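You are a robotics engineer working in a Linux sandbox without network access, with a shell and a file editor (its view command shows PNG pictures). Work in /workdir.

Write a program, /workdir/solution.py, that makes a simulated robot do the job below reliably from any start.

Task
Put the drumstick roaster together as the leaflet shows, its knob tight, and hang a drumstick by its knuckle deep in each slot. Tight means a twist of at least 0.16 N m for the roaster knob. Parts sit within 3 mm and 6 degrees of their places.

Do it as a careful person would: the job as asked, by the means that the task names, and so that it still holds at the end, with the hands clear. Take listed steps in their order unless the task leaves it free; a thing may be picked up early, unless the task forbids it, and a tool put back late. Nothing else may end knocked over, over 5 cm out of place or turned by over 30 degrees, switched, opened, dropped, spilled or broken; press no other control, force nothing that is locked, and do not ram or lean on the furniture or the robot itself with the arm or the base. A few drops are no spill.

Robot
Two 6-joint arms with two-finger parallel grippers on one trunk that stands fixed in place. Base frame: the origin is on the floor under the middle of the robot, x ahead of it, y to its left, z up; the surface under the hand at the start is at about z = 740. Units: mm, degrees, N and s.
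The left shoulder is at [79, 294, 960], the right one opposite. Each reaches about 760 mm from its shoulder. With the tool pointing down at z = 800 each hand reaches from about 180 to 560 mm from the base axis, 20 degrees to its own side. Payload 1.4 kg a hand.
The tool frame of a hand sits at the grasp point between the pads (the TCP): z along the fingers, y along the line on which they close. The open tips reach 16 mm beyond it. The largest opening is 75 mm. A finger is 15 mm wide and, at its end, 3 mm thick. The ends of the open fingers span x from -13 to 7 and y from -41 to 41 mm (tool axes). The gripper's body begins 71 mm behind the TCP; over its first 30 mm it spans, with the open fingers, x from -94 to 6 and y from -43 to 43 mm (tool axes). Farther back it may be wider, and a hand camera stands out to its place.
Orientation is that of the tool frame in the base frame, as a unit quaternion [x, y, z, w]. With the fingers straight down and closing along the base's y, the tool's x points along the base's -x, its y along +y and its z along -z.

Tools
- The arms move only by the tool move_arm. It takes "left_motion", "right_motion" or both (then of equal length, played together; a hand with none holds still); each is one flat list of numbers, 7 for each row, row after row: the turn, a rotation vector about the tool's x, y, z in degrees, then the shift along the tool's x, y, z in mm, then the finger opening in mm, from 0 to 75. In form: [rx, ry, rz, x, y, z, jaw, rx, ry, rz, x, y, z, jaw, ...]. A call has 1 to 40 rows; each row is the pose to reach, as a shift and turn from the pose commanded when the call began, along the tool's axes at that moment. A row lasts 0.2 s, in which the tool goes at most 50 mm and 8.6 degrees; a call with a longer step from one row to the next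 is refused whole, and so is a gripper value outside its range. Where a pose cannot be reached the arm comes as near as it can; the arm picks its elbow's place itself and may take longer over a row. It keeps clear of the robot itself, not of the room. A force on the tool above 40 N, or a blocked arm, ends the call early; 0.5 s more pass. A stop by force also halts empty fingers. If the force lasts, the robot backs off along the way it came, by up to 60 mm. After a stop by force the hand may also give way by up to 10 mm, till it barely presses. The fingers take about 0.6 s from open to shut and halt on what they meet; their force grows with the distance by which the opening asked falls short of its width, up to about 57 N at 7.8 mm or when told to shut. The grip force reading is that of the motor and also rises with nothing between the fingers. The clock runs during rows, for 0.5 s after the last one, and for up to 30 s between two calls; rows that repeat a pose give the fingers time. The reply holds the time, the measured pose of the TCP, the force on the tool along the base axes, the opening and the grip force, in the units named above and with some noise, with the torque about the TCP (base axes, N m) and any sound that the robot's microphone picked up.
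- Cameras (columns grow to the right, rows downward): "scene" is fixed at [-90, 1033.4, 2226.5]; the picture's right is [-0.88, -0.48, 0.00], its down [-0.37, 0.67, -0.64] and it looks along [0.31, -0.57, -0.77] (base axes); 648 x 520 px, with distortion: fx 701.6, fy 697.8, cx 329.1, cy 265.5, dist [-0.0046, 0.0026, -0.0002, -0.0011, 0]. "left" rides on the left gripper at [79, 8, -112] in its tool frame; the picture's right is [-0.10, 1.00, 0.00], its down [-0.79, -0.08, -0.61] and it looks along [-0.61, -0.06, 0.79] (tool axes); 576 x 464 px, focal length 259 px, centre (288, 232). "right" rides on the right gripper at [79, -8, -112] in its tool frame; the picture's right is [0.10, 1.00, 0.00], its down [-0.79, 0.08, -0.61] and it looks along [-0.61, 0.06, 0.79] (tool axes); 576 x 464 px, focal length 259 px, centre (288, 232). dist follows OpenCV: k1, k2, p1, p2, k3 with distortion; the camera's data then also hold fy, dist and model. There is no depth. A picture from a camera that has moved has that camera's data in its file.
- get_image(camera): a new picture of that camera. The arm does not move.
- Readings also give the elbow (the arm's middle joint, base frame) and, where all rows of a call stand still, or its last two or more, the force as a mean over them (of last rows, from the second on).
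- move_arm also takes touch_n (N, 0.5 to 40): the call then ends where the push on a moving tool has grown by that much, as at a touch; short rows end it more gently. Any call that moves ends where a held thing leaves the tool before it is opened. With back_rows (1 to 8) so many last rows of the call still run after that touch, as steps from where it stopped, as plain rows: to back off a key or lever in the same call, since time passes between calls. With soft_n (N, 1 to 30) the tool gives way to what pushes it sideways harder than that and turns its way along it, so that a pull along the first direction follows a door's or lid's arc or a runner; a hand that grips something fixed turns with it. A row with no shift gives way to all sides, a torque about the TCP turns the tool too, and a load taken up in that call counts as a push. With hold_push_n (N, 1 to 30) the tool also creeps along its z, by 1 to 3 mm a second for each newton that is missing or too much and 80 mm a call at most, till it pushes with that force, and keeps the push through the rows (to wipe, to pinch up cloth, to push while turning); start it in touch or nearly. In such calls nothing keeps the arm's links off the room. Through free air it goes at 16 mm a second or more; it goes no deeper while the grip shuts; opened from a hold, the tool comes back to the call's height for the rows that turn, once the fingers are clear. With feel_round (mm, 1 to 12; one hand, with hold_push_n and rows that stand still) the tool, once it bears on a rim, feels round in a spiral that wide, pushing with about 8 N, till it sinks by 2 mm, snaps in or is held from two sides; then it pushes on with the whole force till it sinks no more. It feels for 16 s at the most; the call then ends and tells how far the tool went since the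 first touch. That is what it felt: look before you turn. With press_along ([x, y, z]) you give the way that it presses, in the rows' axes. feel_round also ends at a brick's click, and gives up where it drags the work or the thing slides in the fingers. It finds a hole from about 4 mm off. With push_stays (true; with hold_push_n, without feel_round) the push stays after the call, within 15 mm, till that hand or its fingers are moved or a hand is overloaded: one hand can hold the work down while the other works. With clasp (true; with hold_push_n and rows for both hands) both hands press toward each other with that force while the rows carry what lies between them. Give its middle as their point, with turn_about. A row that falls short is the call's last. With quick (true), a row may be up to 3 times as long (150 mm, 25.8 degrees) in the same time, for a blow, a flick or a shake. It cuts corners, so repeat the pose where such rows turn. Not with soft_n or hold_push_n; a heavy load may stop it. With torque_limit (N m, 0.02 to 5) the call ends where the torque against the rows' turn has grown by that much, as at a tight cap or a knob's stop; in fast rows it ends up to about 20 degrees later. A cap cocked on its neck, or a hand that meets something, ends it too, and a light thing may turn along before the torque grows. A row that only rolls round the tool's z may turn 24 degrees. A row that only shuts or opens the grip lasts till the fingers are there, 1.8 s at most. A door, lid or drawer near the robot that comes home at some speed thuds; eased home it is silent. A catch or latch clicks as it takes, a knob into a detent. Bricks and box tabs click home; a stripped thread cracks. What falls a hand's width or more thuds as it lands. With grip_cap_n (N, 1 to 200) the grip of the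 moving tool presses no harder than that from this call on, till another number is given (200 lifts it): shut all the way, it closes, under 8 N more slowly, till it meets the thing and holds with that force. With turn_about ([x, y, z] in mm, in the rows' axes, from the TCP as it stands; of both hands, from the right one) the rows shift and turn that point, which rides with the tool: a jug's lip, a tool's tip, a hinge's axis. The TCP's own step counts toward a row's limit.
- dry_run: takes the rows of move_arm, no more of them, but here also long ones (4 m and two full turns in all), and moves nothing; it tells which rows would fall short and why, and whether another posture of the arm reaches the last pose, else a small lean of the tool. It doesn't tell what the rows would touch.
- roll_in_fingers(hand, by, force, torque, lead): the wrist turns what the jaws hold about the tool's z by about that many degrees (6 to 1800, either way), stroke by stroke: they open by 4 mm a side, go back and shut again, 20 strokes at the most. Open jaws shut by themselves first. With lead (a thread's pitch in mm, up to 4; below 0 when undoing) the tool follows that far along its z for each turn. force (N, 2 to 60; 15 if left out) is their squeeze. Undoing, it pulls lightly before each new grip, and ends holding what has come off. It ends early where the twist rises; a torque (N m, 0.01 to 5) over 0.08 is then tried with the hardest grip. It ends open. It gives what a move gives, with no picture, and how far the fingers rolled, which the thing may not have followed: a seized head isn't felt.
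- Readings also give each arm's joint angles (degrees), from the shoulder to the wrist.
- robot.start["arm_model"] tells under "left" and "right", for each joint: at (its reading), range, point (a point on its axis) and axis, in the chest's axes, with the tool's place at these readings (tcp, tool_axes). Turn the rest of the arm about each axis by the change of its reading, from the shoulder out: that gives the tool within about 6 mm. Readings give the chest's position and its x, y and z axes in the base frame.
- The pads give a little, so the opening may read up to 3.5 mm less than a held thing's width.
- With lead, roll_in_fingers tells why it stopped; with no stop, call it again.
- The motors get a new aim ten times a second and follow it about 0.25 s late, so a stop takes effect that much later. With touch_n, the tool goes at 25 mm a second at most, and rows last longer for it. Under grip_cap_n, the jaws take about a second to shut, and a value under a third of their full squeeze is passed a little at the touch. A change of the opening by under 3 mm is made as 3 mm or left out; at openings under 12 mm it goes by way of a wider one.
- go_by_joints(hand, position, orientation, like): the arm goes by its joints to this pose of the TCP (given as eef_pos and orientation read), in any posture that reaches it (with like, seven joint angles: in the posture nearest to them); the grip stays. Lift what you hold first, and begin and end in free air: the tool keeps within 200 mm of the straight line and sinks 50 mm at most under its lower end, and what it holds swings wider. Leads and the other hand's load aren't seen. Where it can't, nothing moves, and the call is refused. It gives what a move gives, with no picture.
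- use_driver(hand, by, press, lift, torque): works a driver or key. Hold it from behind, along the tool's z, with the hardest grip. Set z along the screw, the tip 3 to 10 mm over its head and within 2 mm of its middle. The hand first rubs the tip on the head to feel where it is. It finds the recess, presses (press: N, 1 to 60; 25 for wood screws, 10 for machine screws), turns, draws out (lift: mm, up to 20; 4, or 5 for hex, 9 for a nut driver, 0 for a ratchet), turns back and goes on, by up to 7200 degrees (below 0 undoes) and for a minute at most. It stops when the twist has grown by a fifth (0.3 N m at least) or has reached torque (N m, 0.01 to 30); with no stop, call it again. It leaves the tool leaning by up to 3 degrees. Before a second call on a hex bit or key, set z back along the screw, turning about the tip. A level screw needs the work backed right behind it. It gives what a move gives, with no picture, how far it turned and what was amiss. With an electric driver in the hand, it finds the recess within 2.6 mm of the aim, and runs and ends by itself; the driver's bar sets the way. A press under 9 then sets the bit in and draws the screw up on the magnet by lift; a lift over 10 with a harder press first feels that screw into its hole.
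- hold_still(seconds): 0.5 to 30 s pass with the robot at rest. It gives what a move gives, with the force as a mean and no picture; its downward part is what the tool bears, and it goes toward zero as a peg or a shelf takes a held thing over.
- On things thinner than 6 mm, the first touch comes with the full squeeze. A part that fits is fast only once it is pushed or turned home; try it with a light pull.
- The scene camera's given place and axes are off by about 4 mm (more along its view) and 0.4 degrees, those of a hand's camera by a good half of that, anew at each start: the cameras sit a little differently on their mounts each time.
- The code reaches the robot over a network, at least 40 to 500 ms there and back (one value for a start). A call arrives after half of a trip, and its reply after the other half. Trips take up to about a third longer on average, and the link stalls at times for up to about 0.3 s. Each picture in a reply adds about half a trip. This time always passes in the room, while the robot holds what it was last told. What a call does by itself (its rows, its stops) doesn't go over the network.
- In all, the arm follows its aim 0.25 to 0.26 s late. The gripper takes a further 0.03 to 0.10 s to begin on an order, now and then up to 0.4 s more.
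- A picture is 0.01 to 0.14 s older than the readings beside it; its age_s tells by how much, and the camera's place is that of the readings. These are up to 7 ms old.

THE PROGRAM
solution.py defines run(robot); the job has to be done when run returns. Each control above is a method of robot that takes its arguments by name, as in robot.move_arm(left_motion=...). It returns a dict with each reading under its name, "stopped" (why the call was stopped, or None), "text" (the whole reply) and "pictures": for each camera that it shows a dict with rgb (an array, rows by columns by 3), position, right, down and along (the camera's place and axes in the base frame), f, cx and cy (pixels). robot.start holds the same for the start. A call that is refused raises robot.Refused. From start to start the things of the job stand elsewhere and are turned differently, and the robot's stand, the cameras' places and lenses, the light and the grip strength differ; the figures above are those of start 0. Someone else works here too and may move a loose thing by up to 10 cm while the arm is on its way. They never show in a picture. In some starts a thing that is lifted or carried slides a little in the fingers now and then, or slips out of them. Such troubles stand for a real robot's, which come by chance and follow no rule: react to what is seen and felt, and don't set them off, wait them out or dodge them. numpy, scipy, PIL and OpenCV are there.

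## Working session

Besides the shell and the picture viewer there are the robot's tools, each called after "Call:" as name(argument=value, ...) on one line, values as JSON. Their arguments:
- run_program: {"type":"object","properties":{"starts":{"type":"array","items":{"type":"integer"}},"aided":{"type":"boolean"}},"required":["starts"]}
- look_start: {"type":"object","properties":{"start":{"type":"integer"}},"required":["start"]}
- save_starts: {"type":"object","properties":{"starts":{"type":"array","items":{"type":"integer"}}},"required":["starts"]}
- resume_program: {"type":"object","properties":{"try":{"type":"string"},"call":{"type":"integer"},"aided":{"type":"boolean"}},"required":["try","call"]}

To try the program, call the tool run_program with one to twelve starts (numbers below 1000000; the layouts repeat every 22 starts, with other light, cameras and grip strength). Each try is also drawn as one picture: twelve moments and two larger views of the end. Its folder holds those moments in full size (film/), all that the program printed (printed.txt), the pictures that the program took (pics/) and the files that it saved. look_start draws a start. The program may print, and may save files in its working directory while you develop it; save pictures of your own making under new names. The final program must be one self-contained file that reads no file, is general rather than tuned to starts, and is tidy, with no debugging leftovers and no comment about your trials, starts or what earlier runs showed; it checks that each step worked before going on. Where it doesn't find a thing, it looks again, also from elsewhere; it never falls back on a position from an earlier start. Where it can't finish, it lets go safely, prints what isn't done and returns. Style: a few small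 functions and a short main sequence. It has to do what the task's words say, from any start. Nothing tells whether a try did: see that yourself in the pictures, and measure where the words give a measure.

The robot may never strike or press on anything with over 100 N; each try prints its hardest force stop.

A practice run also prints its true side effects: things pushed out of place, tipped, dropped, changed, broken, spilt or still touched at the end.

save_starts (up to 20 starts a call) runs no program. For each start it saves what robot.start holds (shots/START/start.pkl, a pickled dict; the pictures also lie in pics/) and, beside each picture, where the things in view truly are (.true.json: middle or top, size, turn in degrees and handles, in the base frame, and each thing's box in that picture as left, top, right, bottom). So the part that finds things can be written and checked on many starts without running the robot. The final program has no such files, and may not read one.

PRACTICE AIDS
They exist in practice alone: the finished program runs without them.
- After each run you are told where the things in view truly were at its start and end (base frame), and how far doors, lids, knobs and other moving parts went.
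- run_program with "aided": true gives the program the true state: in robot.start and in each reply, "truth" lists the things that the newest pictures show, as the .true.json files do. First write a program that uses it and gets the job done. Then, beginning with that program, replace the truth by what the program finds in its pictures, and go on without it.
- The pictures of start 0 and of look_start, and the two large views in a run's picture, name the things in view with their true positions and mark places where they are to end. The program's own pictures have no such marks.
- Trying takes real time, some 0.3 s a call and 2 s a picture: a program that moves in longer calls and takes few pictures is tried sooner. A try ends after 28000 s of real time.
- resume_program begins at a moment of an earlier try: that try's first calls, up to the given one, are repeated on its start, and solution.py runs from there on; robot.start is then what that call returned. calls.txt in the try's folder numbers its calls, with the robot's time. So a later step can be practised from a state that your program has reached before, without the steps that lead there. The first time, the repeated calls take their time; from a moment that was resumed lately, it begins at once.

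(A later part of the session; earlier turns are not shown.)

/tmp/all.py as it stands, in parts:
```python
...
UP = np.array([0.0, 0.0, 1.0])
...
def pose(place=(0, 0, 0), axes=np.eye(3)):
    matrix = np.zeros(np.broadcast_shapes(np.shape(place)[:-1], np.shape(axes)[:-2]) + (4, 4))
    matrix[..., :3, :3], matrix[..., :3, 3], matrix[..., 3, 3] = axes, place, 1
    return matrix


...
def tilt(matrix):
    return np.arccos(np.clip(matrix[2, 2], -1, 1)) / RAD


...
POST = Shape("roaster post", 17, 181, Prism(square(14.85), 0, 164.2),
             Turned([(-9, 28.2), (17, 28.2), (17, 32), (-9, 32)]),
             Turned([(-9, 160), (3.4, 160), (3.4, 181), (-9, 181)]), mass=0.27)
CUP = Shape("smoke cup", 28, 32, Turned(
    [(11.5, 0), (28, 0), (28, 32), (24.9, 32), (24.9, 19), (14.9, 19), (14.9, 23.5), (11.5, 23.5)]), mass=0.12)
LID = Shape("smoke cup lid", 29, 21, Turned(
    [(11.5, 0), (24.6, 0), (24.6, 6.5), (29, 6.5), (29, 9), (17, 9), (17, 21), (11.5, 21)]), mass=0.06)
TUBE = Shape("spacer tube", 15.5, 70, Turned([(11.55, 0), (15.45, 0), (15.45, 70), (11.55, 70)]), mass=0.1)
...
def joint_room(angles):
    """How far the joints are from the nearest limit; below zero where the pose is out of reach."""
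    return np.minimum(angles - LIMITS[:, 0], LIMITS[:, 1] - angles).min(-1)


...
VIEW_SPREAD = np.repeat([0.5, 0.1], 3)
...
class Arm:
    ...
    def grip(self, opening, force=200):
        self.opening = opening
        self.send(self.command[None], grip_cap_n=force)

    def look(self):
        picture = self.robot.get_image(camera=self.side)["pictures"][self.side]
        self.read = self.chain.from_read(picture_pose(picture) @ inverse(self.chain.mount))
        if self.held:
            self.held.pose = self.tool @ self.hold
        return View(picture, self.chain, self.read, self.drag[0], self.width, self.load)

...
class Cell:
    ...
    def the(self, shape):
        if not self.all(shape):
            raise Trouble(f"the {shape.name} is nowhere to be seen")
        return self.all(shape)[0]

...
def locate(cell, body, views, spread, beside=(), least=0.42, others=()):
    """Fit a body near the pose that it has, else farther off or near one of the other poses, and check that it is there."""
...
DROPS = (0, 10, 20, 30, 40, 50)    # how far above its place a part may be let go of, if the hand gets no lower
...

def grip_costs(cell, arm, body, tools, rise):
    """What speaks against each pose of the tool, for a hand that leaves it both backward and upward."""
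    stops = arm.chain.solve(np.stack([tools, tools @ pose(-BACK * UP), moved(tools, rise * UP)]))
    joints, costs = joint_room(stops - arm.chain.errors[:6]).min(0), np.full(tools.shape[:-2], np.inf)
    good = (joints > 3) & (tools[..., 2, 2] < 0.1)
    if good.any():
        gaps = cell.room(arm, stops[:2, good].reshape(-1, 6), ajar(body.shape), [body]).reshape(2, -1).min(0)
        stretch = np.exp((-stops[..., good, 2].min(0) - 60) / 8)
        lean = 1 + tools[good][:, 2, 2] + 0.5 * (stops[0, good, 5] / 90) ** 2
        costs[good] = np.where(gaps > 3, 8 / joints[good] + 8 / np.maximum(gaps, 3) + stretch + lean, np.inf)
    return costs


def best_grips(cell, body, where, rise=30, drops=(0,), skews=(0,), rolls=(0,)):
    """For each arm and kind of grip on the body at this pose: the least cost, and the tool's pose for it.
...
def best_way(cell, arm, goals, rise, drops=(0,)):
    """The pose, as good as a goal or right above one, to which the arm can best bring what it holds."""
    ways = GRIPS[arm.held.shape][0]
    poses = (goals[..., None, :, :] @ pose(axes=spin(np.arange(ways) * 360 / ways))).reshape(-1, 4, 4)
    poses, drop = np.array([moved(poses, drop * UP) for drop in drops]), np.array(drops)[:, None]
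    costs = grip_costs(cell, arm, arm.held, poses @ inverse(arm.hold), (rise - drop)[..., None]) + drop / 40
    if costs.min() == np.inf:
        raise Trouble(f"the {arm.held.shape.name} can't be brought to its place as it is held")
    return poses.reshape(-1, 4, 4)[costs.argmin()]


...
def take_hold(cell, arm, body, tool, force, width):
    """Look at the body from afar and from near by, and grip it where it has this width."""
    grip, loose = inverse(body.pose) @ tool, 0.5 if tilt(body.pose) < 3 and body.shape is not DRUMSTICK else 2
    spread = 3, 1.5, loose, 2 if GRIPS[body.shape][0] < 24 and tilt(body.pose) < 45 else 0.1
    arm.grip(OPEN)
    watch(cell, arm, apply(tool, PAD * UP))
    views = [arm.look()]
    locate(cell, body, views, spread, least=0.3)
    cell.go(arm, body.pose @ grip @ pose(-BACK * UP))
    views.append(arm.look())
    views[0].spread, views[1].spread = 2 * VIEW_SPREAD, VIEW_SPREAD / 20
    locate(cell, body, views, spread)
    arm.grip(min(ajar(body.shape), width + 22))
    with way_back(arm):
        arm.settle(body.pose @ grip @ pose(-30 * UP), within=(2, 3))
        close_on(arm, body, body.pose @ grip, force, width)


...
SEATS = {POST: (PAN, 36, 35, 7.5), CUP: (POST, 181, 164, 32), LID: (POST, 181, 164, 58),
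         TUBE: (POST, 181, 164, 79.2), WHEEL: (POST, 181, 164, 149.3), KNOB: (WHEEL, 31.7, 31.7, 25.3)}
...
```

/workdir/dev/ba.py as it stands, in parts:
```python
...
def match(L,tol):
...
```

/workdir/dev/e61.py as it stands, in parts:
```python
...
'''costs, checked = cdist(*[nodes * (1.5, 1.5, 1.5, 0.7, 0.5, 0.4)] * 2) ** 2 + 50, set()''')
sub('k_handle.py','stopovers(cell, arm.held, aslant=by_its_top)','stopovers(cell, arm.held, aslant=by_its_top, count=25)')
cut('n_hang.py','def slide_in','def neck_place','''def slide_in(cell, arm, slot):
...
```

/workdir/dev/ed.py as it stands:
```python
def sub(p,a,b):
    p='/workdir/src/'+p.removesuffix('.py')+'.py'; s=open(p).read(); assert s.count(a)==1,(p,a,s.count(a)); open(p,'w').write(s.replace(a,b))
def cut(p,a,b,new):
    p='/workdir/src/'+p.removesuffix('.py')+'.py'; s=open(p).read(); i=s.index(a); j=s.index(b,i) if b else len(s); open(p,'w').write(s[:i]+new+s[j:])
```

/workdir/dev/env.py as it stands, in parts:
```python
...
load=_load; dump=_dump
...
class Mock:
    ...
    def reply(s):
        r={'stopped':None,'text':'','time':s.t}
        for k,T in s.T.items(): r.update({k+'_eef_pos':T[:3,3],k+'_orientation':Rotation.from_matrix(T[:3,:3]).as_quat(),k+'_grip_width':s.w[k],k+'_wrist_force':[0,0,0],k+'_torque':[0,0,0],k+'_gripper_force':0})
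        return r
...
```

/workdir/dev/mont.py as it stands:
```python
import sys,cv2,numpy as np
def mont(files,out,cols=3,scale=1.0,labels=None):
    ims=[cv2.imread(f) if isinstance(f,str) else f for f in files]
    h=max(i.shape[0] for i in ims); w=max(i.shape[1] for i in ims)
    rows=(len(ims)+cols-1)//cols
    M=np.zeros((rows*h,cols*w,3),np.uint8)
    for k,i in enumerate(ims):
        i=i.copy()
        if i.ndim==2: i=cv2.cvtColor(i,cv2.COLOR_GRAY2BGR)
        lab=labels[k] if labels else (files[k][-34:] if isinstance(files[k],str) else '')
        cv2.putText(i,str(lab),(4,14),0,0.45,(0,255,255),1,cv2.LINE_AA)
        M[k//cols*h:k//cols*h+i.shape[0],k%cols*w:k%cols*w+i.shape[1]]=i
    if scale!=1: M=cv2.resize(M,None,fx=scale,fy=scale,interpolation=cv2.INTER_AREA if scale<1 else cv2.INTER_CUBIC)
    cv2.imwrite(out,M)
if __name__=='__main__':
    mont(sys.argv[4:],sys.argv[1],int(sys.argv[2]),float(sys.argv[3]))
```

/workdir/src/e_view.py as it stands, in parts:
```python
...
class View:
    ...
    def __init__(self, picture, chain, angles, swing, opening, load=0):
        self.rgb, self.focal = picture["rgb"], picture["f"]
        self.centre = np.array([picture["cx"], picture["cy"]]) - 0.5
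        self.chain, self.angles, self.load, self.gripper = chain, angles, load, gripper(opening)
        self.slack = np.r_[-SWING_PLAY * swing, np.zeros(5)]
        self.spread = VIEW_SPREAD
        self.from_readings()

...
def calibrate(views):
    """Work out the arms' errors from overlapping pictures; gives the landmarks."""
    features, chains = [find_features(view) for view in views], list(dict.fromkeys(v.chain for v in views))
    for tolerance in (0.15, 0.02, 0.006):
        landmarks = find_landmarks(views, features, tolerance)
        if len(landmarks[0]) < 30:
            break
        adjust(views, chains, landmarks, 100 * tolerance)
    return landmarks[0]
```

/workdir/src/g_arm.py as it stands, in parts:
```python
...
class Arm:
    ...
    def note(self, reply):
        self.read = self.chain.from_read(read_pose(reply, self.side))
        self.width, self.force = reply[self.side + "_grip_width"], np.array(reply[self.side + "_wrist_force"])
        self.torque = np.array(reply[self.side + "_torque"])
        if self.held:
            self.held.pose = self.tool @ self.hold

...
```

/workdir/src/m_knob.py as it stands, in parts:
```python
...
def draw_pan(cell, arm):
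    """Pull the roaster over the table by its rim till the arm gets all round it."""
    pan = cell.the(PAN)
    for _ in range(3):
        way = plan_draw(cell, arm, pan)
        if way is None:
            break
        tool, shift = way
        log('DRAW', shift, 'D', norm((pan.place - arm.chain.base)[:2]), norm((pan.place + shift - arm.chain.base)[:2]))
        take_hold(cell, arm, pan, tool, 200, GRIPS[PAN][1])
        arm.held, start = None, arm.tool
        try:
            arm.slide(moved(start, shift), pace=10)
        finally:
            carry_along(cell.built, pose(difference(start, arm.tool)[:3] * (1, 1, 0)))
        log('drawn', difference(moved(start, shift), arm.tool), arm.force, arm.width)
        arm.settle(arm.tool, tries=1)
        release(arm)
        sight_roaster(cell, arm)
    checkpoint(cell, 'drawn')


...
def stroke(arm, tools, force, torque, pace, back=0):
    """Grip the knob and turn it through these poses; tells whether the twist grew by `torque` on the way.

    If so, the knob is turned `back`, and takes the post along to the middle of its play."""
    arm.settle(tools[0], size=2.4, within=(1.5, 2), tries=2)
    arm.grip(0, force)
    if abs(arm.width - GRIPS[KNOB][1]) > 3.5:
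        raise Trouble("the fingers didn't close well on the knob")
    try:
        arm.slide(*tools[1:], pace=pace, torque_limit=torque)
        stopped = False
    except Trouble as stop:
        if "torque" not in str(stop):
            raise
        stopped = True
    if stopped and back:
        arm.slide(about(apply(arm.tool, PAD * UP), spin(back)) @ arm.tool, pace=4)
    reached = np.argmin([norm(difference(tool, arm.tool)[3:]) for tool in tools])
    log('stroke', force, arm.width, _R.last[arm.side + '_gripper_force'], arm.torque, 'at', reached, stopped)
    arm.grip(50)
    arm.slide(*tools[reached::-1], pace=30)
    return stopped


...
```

```bash
cd /workdir/dev && cat > t61.py <<'E'
from env import *
_LOG=open('/dev/null','w')
out={}
for d in sorted(glob.glob('/workdir/runs/04*')+glob.glob('/workdir/runs/037*')):
    cps=sorted(glob.glob(d+'/cp_*.pkl'),key=lambda f:int(f.split('_')[-1][:-4])); row=[]; seen=set()
    for cp in cps:
        cell,tag,_=load(cp)
        if tag=='drawn': break
        if tag=='trouble' or len(cell.built) in seen or len(cell.built)>6: continue
        seen.add(len(cell.built)); shape=list(SEATS)[len(cell.built)-1]
        below,over,enters,home=SEATS[shape]; part,base=cell.the(shape),cell.the(below)
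        goal,rise,drops=base.pose@pose(home*UP),over+20-home,DROPS if shape in (CUP,LID,TUBE) else (0,)
        there=best_grips(cell,part,goal,rise,drops)[0]
        leeway=dict(skews=range(-30,31,15),rolls=range(-30,46,15)) if shape is POST and tilt(part.pose)>45 else {}
        here=best_grips(cell,part,part.pose,**leeway)[0]; c=here+there; s,k=np.unravel_index(c.argmin(),c.shape)
        row.append(f"{'LR'[s]}{k}:{c.min():.1f}")
    print(d[-7:],*row,flush=True)
E
python t61.py > /tmp/p0.txt; python - <<'E'
from ed import *
sub('j_grip','def grip_costs(cell, arm, body, tools, rise):','def grip_costs(cell, arm, body, tools, rise, spare=2):')
sub('j_grip','''for a hand that leaves it both backward and upward."""''','''for a hand that leaves it both backward and upward.

    The joints are to have some degrees to `spare`."""''')
sub('j_grip','joint_room(stops - arm.chain.errors[:6]).min(0), np.full(tools.shape[:-2], np.inf)','joint_room(stops - arm.chain.errors[:6]).min(0) - spare, np.full(tools.shape[:-2], np.inf)')
sub('j_grip','good = (joints > 3) &','good = (joints > 1) &')
sub('j_grip','(rise - drop)[..., None]) + drop / 40','(rise - drop)[..., None], spare=0) + drop / 40')
sub('k_handle','''    views = [arm.look()]
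    locate(cell, body, views, spread, least=0.3)
''','''    views, before = [arm.look()], body.pose
    locate(cell, body, views, spread, least=0.3)
''')
sub('k_handle','''    locate(cell, body, views, spread)
    arm.grip(min''','''    locate(cell, body, views, spread, others=[before])
    arm.grip(min''')
E
python t61.py > /tmp/p1.txt; paste -d'\n' /tmp/p0.txt /tmp/p1.txt
```

```text
start65 R47:1.5 R77:3.9 R19:3.3 R77:2.1 R20:2.7 L0:inf
start65 R47:1.5 R77:3.9 R19:3.3 R77:2.1 R20:2.7 L0:inf
start66 R119:1.6 L77:3.8 R19:3.2 R77:2.0 R19:2.8 R29:3.0
start66 R119:1.6 R77:3.8 R19:3.2 R77:2.0 R19:2.8 R29:3.1
start67 R80:1.2 R67:3.4 R18:2.9 R74:1.5 R16:1.8 R25:2.6
start67 R80:1.3 R67:3.5 R18:3.0 R74:1.5 R16:1.9 R25:2.6
start68 R79:1.0 R77:3.7 R19:3.2 R79:2.6 R17:2.2 R27:2.9
start68 R79:1.0 R77:3.7 R19:3.2 R79:2.6 R17:2.2 R27:2.9
start71 R79:1.1 R67:3.6 R17:3.2 R75:1.6 R17:2.1 R26:2.6
start71 R79:1.1 R67:3.7 R17:3.3 R75:1.7 R17:2.1 R26:2.7
start72 R79:1.6 R77:3.8 R19:3.2 R77:1.7 R18:2.4 R28:3.1
start72 R79:1.7 R77:3.8 R19:3.3 R77:1.8 R18:2.4 R28:3.1
start73 R115:1.2 R68:3.7 R16:3.0 R74:1.6 R16:2.0 R26:2.9
start73 R115:1.2 R68:3.8 R16:3.0 R74:1.7 R16:2.0 R26:2.9
start74 R78:0.9 R67:3.7 R17:3.2 R76:1.5 R17:2.0 R26:2.6
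start74 R78:1.0 R65:3.8 R17:3.2 R76:1.6 R17:2.0 R27:2.6
start75 L0:inf R67:3.9 R17:3.1 R75:1.5 R17:2.0 R26:2.9
start75 L0:inf R76:4.1 R17:3.2 R75:1.6 R17:2.0 R26:3.0
start76 R118:1.5 L78:3.8 R19:3.1 R77:2.0 R19:2.4 R29:3.3
start76 R118:1.5 L78:3.8 R19:3.1 R77:2.0 R19:2.4 R29:3.4
start77 R79:1.3 R77:3.8 R19:3.3 R76:1.7 R18:2.1 R27:2.7
start77 R79:1.3 R77:3.8 R19:3.3 R76:1.8 R18:2.2 R27:2.8
start78 R47:1.4 R67:3.7 R17:3.4 R75:1.7 R17:2.1 R27:2.9
start78 R47:1.4 L78:3.8 R17:3.5 R75:1.7 R17:2.2 R27:2.9
start79 R79:1.0 R77:3.8 R19:2.9 R76:1.5 R17:2.1 R27:3.0
start79 R79:1.0 R77:3.8 R19:2.9 R76:1.5 R18:2.1 R27:3.0
start80 L0:inf R77:3.6 R19:3.2 R76:1.8 R18:2.4 R28:2.6
start80 L0:inf R77:3.6 R19:3.3 R76:1.9 R18:2.4 R28:2.6
start81 R155:1.2 R67:3.7 R17:3.3 R75:1.5 R17:2.1 R27:2.8
start81 R155:1.2 L78:3.8 R17:3.3 R75:1.5 R17:2.1 R27:2.8
start82 R47:1.8 R77:3.8 R17:3.0 R74:1.5 R16:2.0 R29:3.6
start82 R47:1.8 R77:3.9 R17:3.0 R74:1.6 R16:2.1 R29:3.6
start91 R41:6.1 L77:3.7 R20:3.3 R78:2.1 R20:3.0 R29:3.2
start91 R49:7.4 L77:3.7 R20:3.3 R78:2.1 R20:3.0 R29:3.2
start97 L0:inf R67:3.9 R17:3.1 R75:1.5 R17:2.0 R26:2.8
start97 L0:inf R67:4.0 R17:3.2 R75:1.6 R17:2.0 R26:2.9
```

```bash
cd /workdir/dev && python - <<'E'
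from ed import *
sub('g_arm','''        self.width, self.force = reply[self.side + "_grip_width"], np.array(reply[self.side + "_wrist_force"])
        self.torque = np.array(reply[self.side + "_torque"])
''','''        self.width = reply[self.side + "_grip_width"]
''')
sub('m_knob',"arm.tool), arm.force, arm.width)","arm.tool), _R.last[arm.side + '_wrist_force'], arm.width)")
sub('m_knob',"'_gripper_force'], arm.torque,","'_gripper_force'], _R.last[arm.side + '_torque'],")
sub('e_view','''overlapping pictures; gives the landmarks."""''','''overlapping pictures."""''')
sub('e_view','''    return landmarks[0]
''','')
sub('e_view','''        self.spread = VIEW_SPREAD
''','''        self.spread, self.fitted = VIEW_SPREAD, None
''')
E
sed -i 's/if fitted and hasattr(view,.fitted.): /if fitted and getattr(view,"fitted",None) is not None: /' tail.py
cat > final.py <<'E'
import glob,re,ast,sys,collections
src=''.join(open(f).read() for f in sorted(glob.glob('/workdir/src/*.py')))
text='\n'.join(l for l in src.split('\n') if not re.match(r'\s*(log|snap|tell|checkpoint)\(',l)).rstrip()+'\n'
open(sys.argv[1] if len(sys.argv)>1 else '/workdir/dev/final_out.py','w').write(text)
tree=ast.parse(text); import builtins
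loads=collections.Counter(n.id for n in ast.walk(tree) if isinstance(n,ast.Name) and isinstance(n.ctx,ast.Load))
attrs=collections.Counter(n.attr for n in ast.walk(tree) if isinstance(n,ast.Attribute) and isinstance(n.ctx,ast.Load))
stores={n.id for n in ast.walk(tree) if isinstance(n,ast.Name) and isinstance(n.ctx,ast.Store)}|{n.name for n in ast.walk(tree) if isinstance(n,(ast.FunctionDef,ast.ClassDef))}|{n.arg for n in ast.walk(tree) if isinstance(n,ast.arg)}|{(a.asname or a.name) for n in ast.walk(tree) if isinstance(n,(ast.Import,ast.ImportFrom)) for a in n.names}|{n.name for n in ast.walk(tree) if isinstance(n,ast.ExceptHandler)}
print('undefined',[k for k in loads if k not in stores and not hasattr(builtins,k)])
print('unused names',[k for k in stores if k and k not in loads and k not in attrs and not k.startswith('_')])
print('unused attrs',{n.attr for n in ast.walk(tree) if isinstance(n,ast.Attribute) and isinstance(n.ctx,ast.Store) and n.attr not in attrs})
for f in ast.walk(tree):
    if isinstance(f,ast.FunctionDef):
        L={n.id for n in ast.walk(f) if isinstance(n,ast.Name) and isinstance(n.ctx,ast.Load)}
        S={n.id for n in ast.walk(f) if isinstance(n,ast.Name) and isinstance(n.ctx,ast.Store)}|{a.arg for a in f.args.args}
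        if S-L-{'_','self'}: print('unused in',f.name,S-L-{'_','self'})
lines=text.split('\n'); print(len(lines),'lines; >120:',sum(len(l)>120 for l in lines),'max',max(map(len,lines)),'functions',sum(isinstance(f,ast.FunctionDef) for f in ast.walk(tree)))
print('longest',sorted([(f.end_lineno-f.lineno+1,f.name) for f in ast.walk(tree) if isinstance(f,ast.FunctionDef)])[::-1][:10])
E
python final.py; python -m black --version 2>&1 | head -1; python -m pyflakes --version 2>&1 | head -1; python --version
```

```text
undefined []
unused names ['run']
unused attrs {'view'}
unused in stroke_poses {'cell'}
unused in edges {'eye'}
unused in edges {'eye'}
2111 lines; >120: 63 max 142 functions 210
longest [(34, 'route'), (29, 'fit_part'), (29, 'adjust'), (28, '__init__'), (26, 'refine'), (24, 'hand_over'), (23, 'plan_draw'), (22, 'search'), (21, 'stroke'), (21, 'slide_in')]
python3.13: No module named black
python3.13: No module named pyflakes
Python 3.13.15
```

```bash
cd /workdir && grep -nE '^.{121,}$' src/*.py | grep -vE ':\s*(log|snap|tell|checkpoint)\(' | sed 's/^src\///; s/\.py//'; grep -n '\.view\b' src/*.py dev/tail.py
```

```text
c_parts:27:    [(-9, 0), (4, 0.3), (12, 3), (17.2, 9), (21, 18), (22.3, 28), (22.3, 38), (19.3, 52), (14, 66), (8.9, 78), (6.7, 86),
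c_parts:28:     (6, 100), (6.9, 102.2), (9.8, 105), (11.6, 108.4), (11.9, 112), (10.8, 115.8), (8.5, 118.8), (5, 121), (-9, 122)]), mass=0.1)
c_parts:38:FINGER = np.array([(14.1, 2.2, -6.8), (-0.4, 5.3, -17.9), (-15.9, 8.6, -28.5), (-34, 16.9, -39.2), (-51.4, 23.7, -52), (-66, 24, -85)])
c_parts:43:    return np.array([[(x, side * (opening / 2 + y), z) for y in (0, thick) for x in (6.45, far)] for z, thick, far in cuts])
c_parts:61:    rest = [(-44, 0, -125, 36), (-44, 0, -165, 36), (85, 0, -120, 23), (15, 0, -135, 14), (35, 0, -130, 14), (55, 0, -125, 14)]
e_view:69:        """For each pixel: its edge's strength along the doubled direction, whether it is free, stands out, is meat, is table."""
e_view:77:        return np.float32(np.dstack([(xx - yy) / power, 2 * xy / power, 1 + 0 * xx, odd, meat, table]) * free[..., None])
e_view:165:            v.pose, seen, first = moved(v.pose, own[k, :3], own[k, 3:]), places[point[view == k]], size * chains.index(v.chain)
e_view:178:        change = -np.linalg.solve(mixing.T @ stiff @ mixing + np.diag(spreads ** -2.0), mixing.T @ pull + state / spreads ** 2)
f_fit:4:HUES = np.array([(0.75, 0, -0.75), (0.85, 0, -0.6), (0.9, -0.9, 0), (0.65, 0.2, -0.15)])   # how meat, and last bone, stand out
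f_fit:66:    strength, slopes = np.vstack([np.sqrt(t.strength * np.minimum(t.contrast / 0.15, 1)) for t in traces])[some], slopes[some]
f_fit:85:    trust = block_diag(*[np.linalg.inv(root @ root.T) for _, root in priors], *[np.diag(v.spread ** -2.0) for v in views])
g_arm:60:                                                  orientation=Rotation.from_matrix(self.command[:3, :3]).as_quat().tolist()))
g_arm:64:        carried = self.chain.error_terms(angles, self.load)[1] - self.chain.error_terms(angles, 0)[1] if self.load else 0
g_arm:89:        way = np.r_[0, np.cumsum(np.maximum(norm(np.diff(tools[:, :3, 3], axis=0), axis=1) / pace, turns / min(6, pace / 2)) + 1e-6)]
g_arm:104:        self.follow(self.solve(np.vstack([between(a, b, np.arange(1, 7) / 6) for a, b in zip(stops, stops[1:])])), pace, **options)
h_cell:55:        (centres, radii), (balls, widths) = arm.balls(angles, coarse=True), other.balls(np.array([other.angles, *others]), coarse=True)
h_cell:56:        return np.min([(norm(centres[:, :, None] - b, axis=-1) - radii[:, None] - widths).min((1, 2)) for b in balls], axis=0) - 15
h_cell:81:            shifts = (DICE.normal(size=(count, 3)) * (60, 60, 50) + (-25, 0, 70)) * DICE.uniform(0.3, 1.8 + stray / 10, (count, 1))
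h_cell:82:            nodes = arm.chain.solve(moved(tools, shifts)) + stray * DICE.normal(size=(count, 6)) * DICE.uniform(size=(count, 1))
h_cell:112:    return pose(arm.chain.base * (1, 1, 0) + radius * level(swing) + (TABLE + height) * UP, aim(pitch, swing + yaw, roll))
i_find:28:        local = np.float32((spots[rows] - view.eye) @ view.pose[:3, :3])[:, None] + np.float32(points @ view.pose[:3, :3])
i_find:29:        found = lookup(view.field, local[..., :2] * (view.focal / np.maximum(local[..., 2:], 1)) + np.float32(view.centre))
i_find:30:        sums[rows] = np.c_[found[..., :2].reshape(len(rows), -1) @ np.float32(doubled).ravel(), found[..., 2].sum(1)] / len(points)
i_find:76:    turned = fit(Body(body.shape, body.pose @ pose(2 * waist * UP, turn((180, 0, 0)))), views, scenery, (2, 2, 2, 1), (1, 2.5))
i_find:84:    body.pose = max(body.pose @ pose(axes=spin(angles)), key=lambda where: evidence(Body(body.shape, where), views, scenery))
i_find:100:    """Fit a body near the pose that it has, else farther off or near one of the other poses, and check that it is there."""
i_find:102:    for where, scale, doubt in [(body.pose, scale, 0) for scale in (1, 2.5, 5)] + [(where, 1.3, 0.04) for where in others]:
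i_find:159:            free, marked = sum(lookup(v.field, v.project(self.spots + UP * key[0]))[:, [2, channel]] for v in self.views).T
i_find:182:        spots = self.spots[(self.cells % stride == 0).all(1) & area.ravel() & (self.top.distance(self.spots[:, :2]) < 0)]
i_find:209:        fit(body, views, scenery, (4, 5 if shape is PAN else 2.5, lean, 2 if shape in (TRAY, LEAFLET, WHEEL) else 7), (1, 1.8))
i_find:219:STATIONS = np.array([(48, 300, 250, 8, 0, 0), (42, 380, 260, 32, -35, 0), (22, 250, 270, 0, 0, -30), (12, 370, 250, 30, 30, 10),
i_find:245:    covers = [b for b in cell.things if (b.shape.small if stage == 2 else b.shape is not {DRUMSTICK: TRAY, POST: HOLDER}.get(shape))]
i_find:251:            found += scan.find(shape, moved(rests, height * UP), area, cell.things, 2 * cell.missing(shape) + 1 + 2 * shape.small)
i_find:262:                if cell.missing(body.shape) and borne_out(body, least) and not any(coincide(body, other) for other in cell.things):
i_find:267:    return body.shape.small and other.shape.small and norm(body.middle - other.middle) < max(body.shape.radius, other.shape.radius)
i_find:272:    feet = np.array([b.place for b in cell.things if b.shape in (PAN, HOLDER, TRAY, CUP, LID, TUBE, KNOB) and tilt(b.pose) < 5])
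i_find:276:    terms, heights, weights = np.c_[feet[:, :2] - middle[:2], np.ones(len(feet))], feet[:, 2] - TABLE, np.ones(len(feet))
i_find:278:        plane = np.linalg.solve(terms.T * weights @ terms + np.diag([100 ** 2, 100 ** 2, 0]), terms.T * weights @ heights)
i_find:299:    cell.things += [Body(REST, pose((*wheel.place[:2], TABLE))) for wheel in cell.all(WHEEL) if wheel.place[2] > TABLE + 5]
j_grip:4:GRIPS = {PAN: (1, 5, ()), POST: (4, 14.7, (65, 85, 105, 125, 145)), CUP: (24, 56, (16, 21)), LID: (24, 34, (18.5, 20.5)),
j_grip:54:    The tool may also be higher by one of the drops, askew by one of the skews, and farther round by one of the rolls."""
j_grip:57:    tools, (drop, skew, roll) = np.concatenate(tools, 1) @ pose(-PAD * UP), np.repeat(variants, GRIPS[shape][0], axis=0).T
j_grip:82:        spots = arm.chain.base * (1, 1, 0) + TABLE * UP + level(DICE.uniform(-65, 65, tries)) * DICE.uniform(270, 530, (tries, 1))
j_grip:97:    leeway = dict(skews=range(-30, 31, 15), rolls=range(-30, 46, 15)) if body.shape is POST and tilt(body.pose) > 45 else {}
k_handle:4:SLIPS = [(slid, 0) for slid in range(6, 50, 7)] + [(slid, sign * swung) for swung in range(12, 91, 13) for sign in (1, -1) for slid in (0, 8)]
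k_handle:9:    axes = aim(DICE.uniform(0, 80, count), heading(point - arm.chain.base) + DICE.uniform(-80, 80, count), DICE.uniform(-25, 25, count))
k_handle:16:    costs += 2 * abs(unit(sight[:, :2]) @ unit(np.array(across[:2]))) + 10 * (rays @ unit(np.array([0, -0.35, 1])) < 0.93)
k_handle:21:            if in_sight(point[None] + 25 * unit(sight[index]), point + sight[index], cell.things + [cell.other(arm).hand])[0]:
l_build:46:    arm = fetch(cell, part, best_grips(cell, part, goal, rise, drops)[0], over + 20 - now[2] if norm(now[:2]) < 8 else 40)
m_knob:45:    """Find the wheel, or the post before the wheel is on, and with it the other parts; both have some play in the pan."""
n_hang:16:    return wheel.pose @ pose(np.multiply.outer(radius, level(360 / SLOTS * slot)) + np.multiply.outer(4 - NECK + raised, UP), spin(turned))
n_hang:43:        taking = pose(places, aim(15 + freedom / 2 + 0.6 * pitches, heading((places - taker.chain.base).T) + yaws, rolls))[:, None]
n_hang:47:        stops = [arm.chain.solve(np.stack([tools, tools @ pose(-BACK * UP)], 1)) for arm, tools in ((giver, giving), (taker, taking))]
n_hang:52:            if (min(cell.room(arm, angles[k], OPEN, [giver.held]).min() for arm, angles in zip((giver, taker), stops)) > 25
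n_hang:87:    """Bring the other arm's camera to where it sees the slot's mouth, and leaves room for this pose of the arm's tool."""
n_hang:133:    """Line the drumstick up with the slot and push it in; the arm and the post give way, so the aim lies beyond the end."""
n_hang:169:    """The slot that the arm serves next, so as to keep the wheel balanced: its cost, the slot, the grip and the way round."""
n_hang:170:    wheel, grips_there, ways = cell.the(WHEEL), knuckle_grip(np.arange(15, 50, 7.5)), level(np.arange(SLOTS) * 360 / SLOTS)
n_hang:214:    arm.slide(*in_slot(wheel, slot, np.array([depth(wheel, stick), OUTSIDE + 15]), RAISED, turned) @ inverse(arm.hold), pace=4)
o_main:46:            if cell.scan.refit(body, cell.things).support < (0.33 if body in hung else 0.56 if body.shape.small else 0.5)]
o_main:59:    steps = [(f"fit the {shape.name}", functools.partial(fit_part, cell, shape)) for shape in list(SEATS)[max(len(cell.built) - 1, 0):]]
o_main:61:    steps += [("hang a drumstick deeper", functools.partial(hang_deeper, cell, slot)) for slot in hung if slot not in deep]
src/f_fit.py:17:        self.view, self.points = view, points[keep]
```

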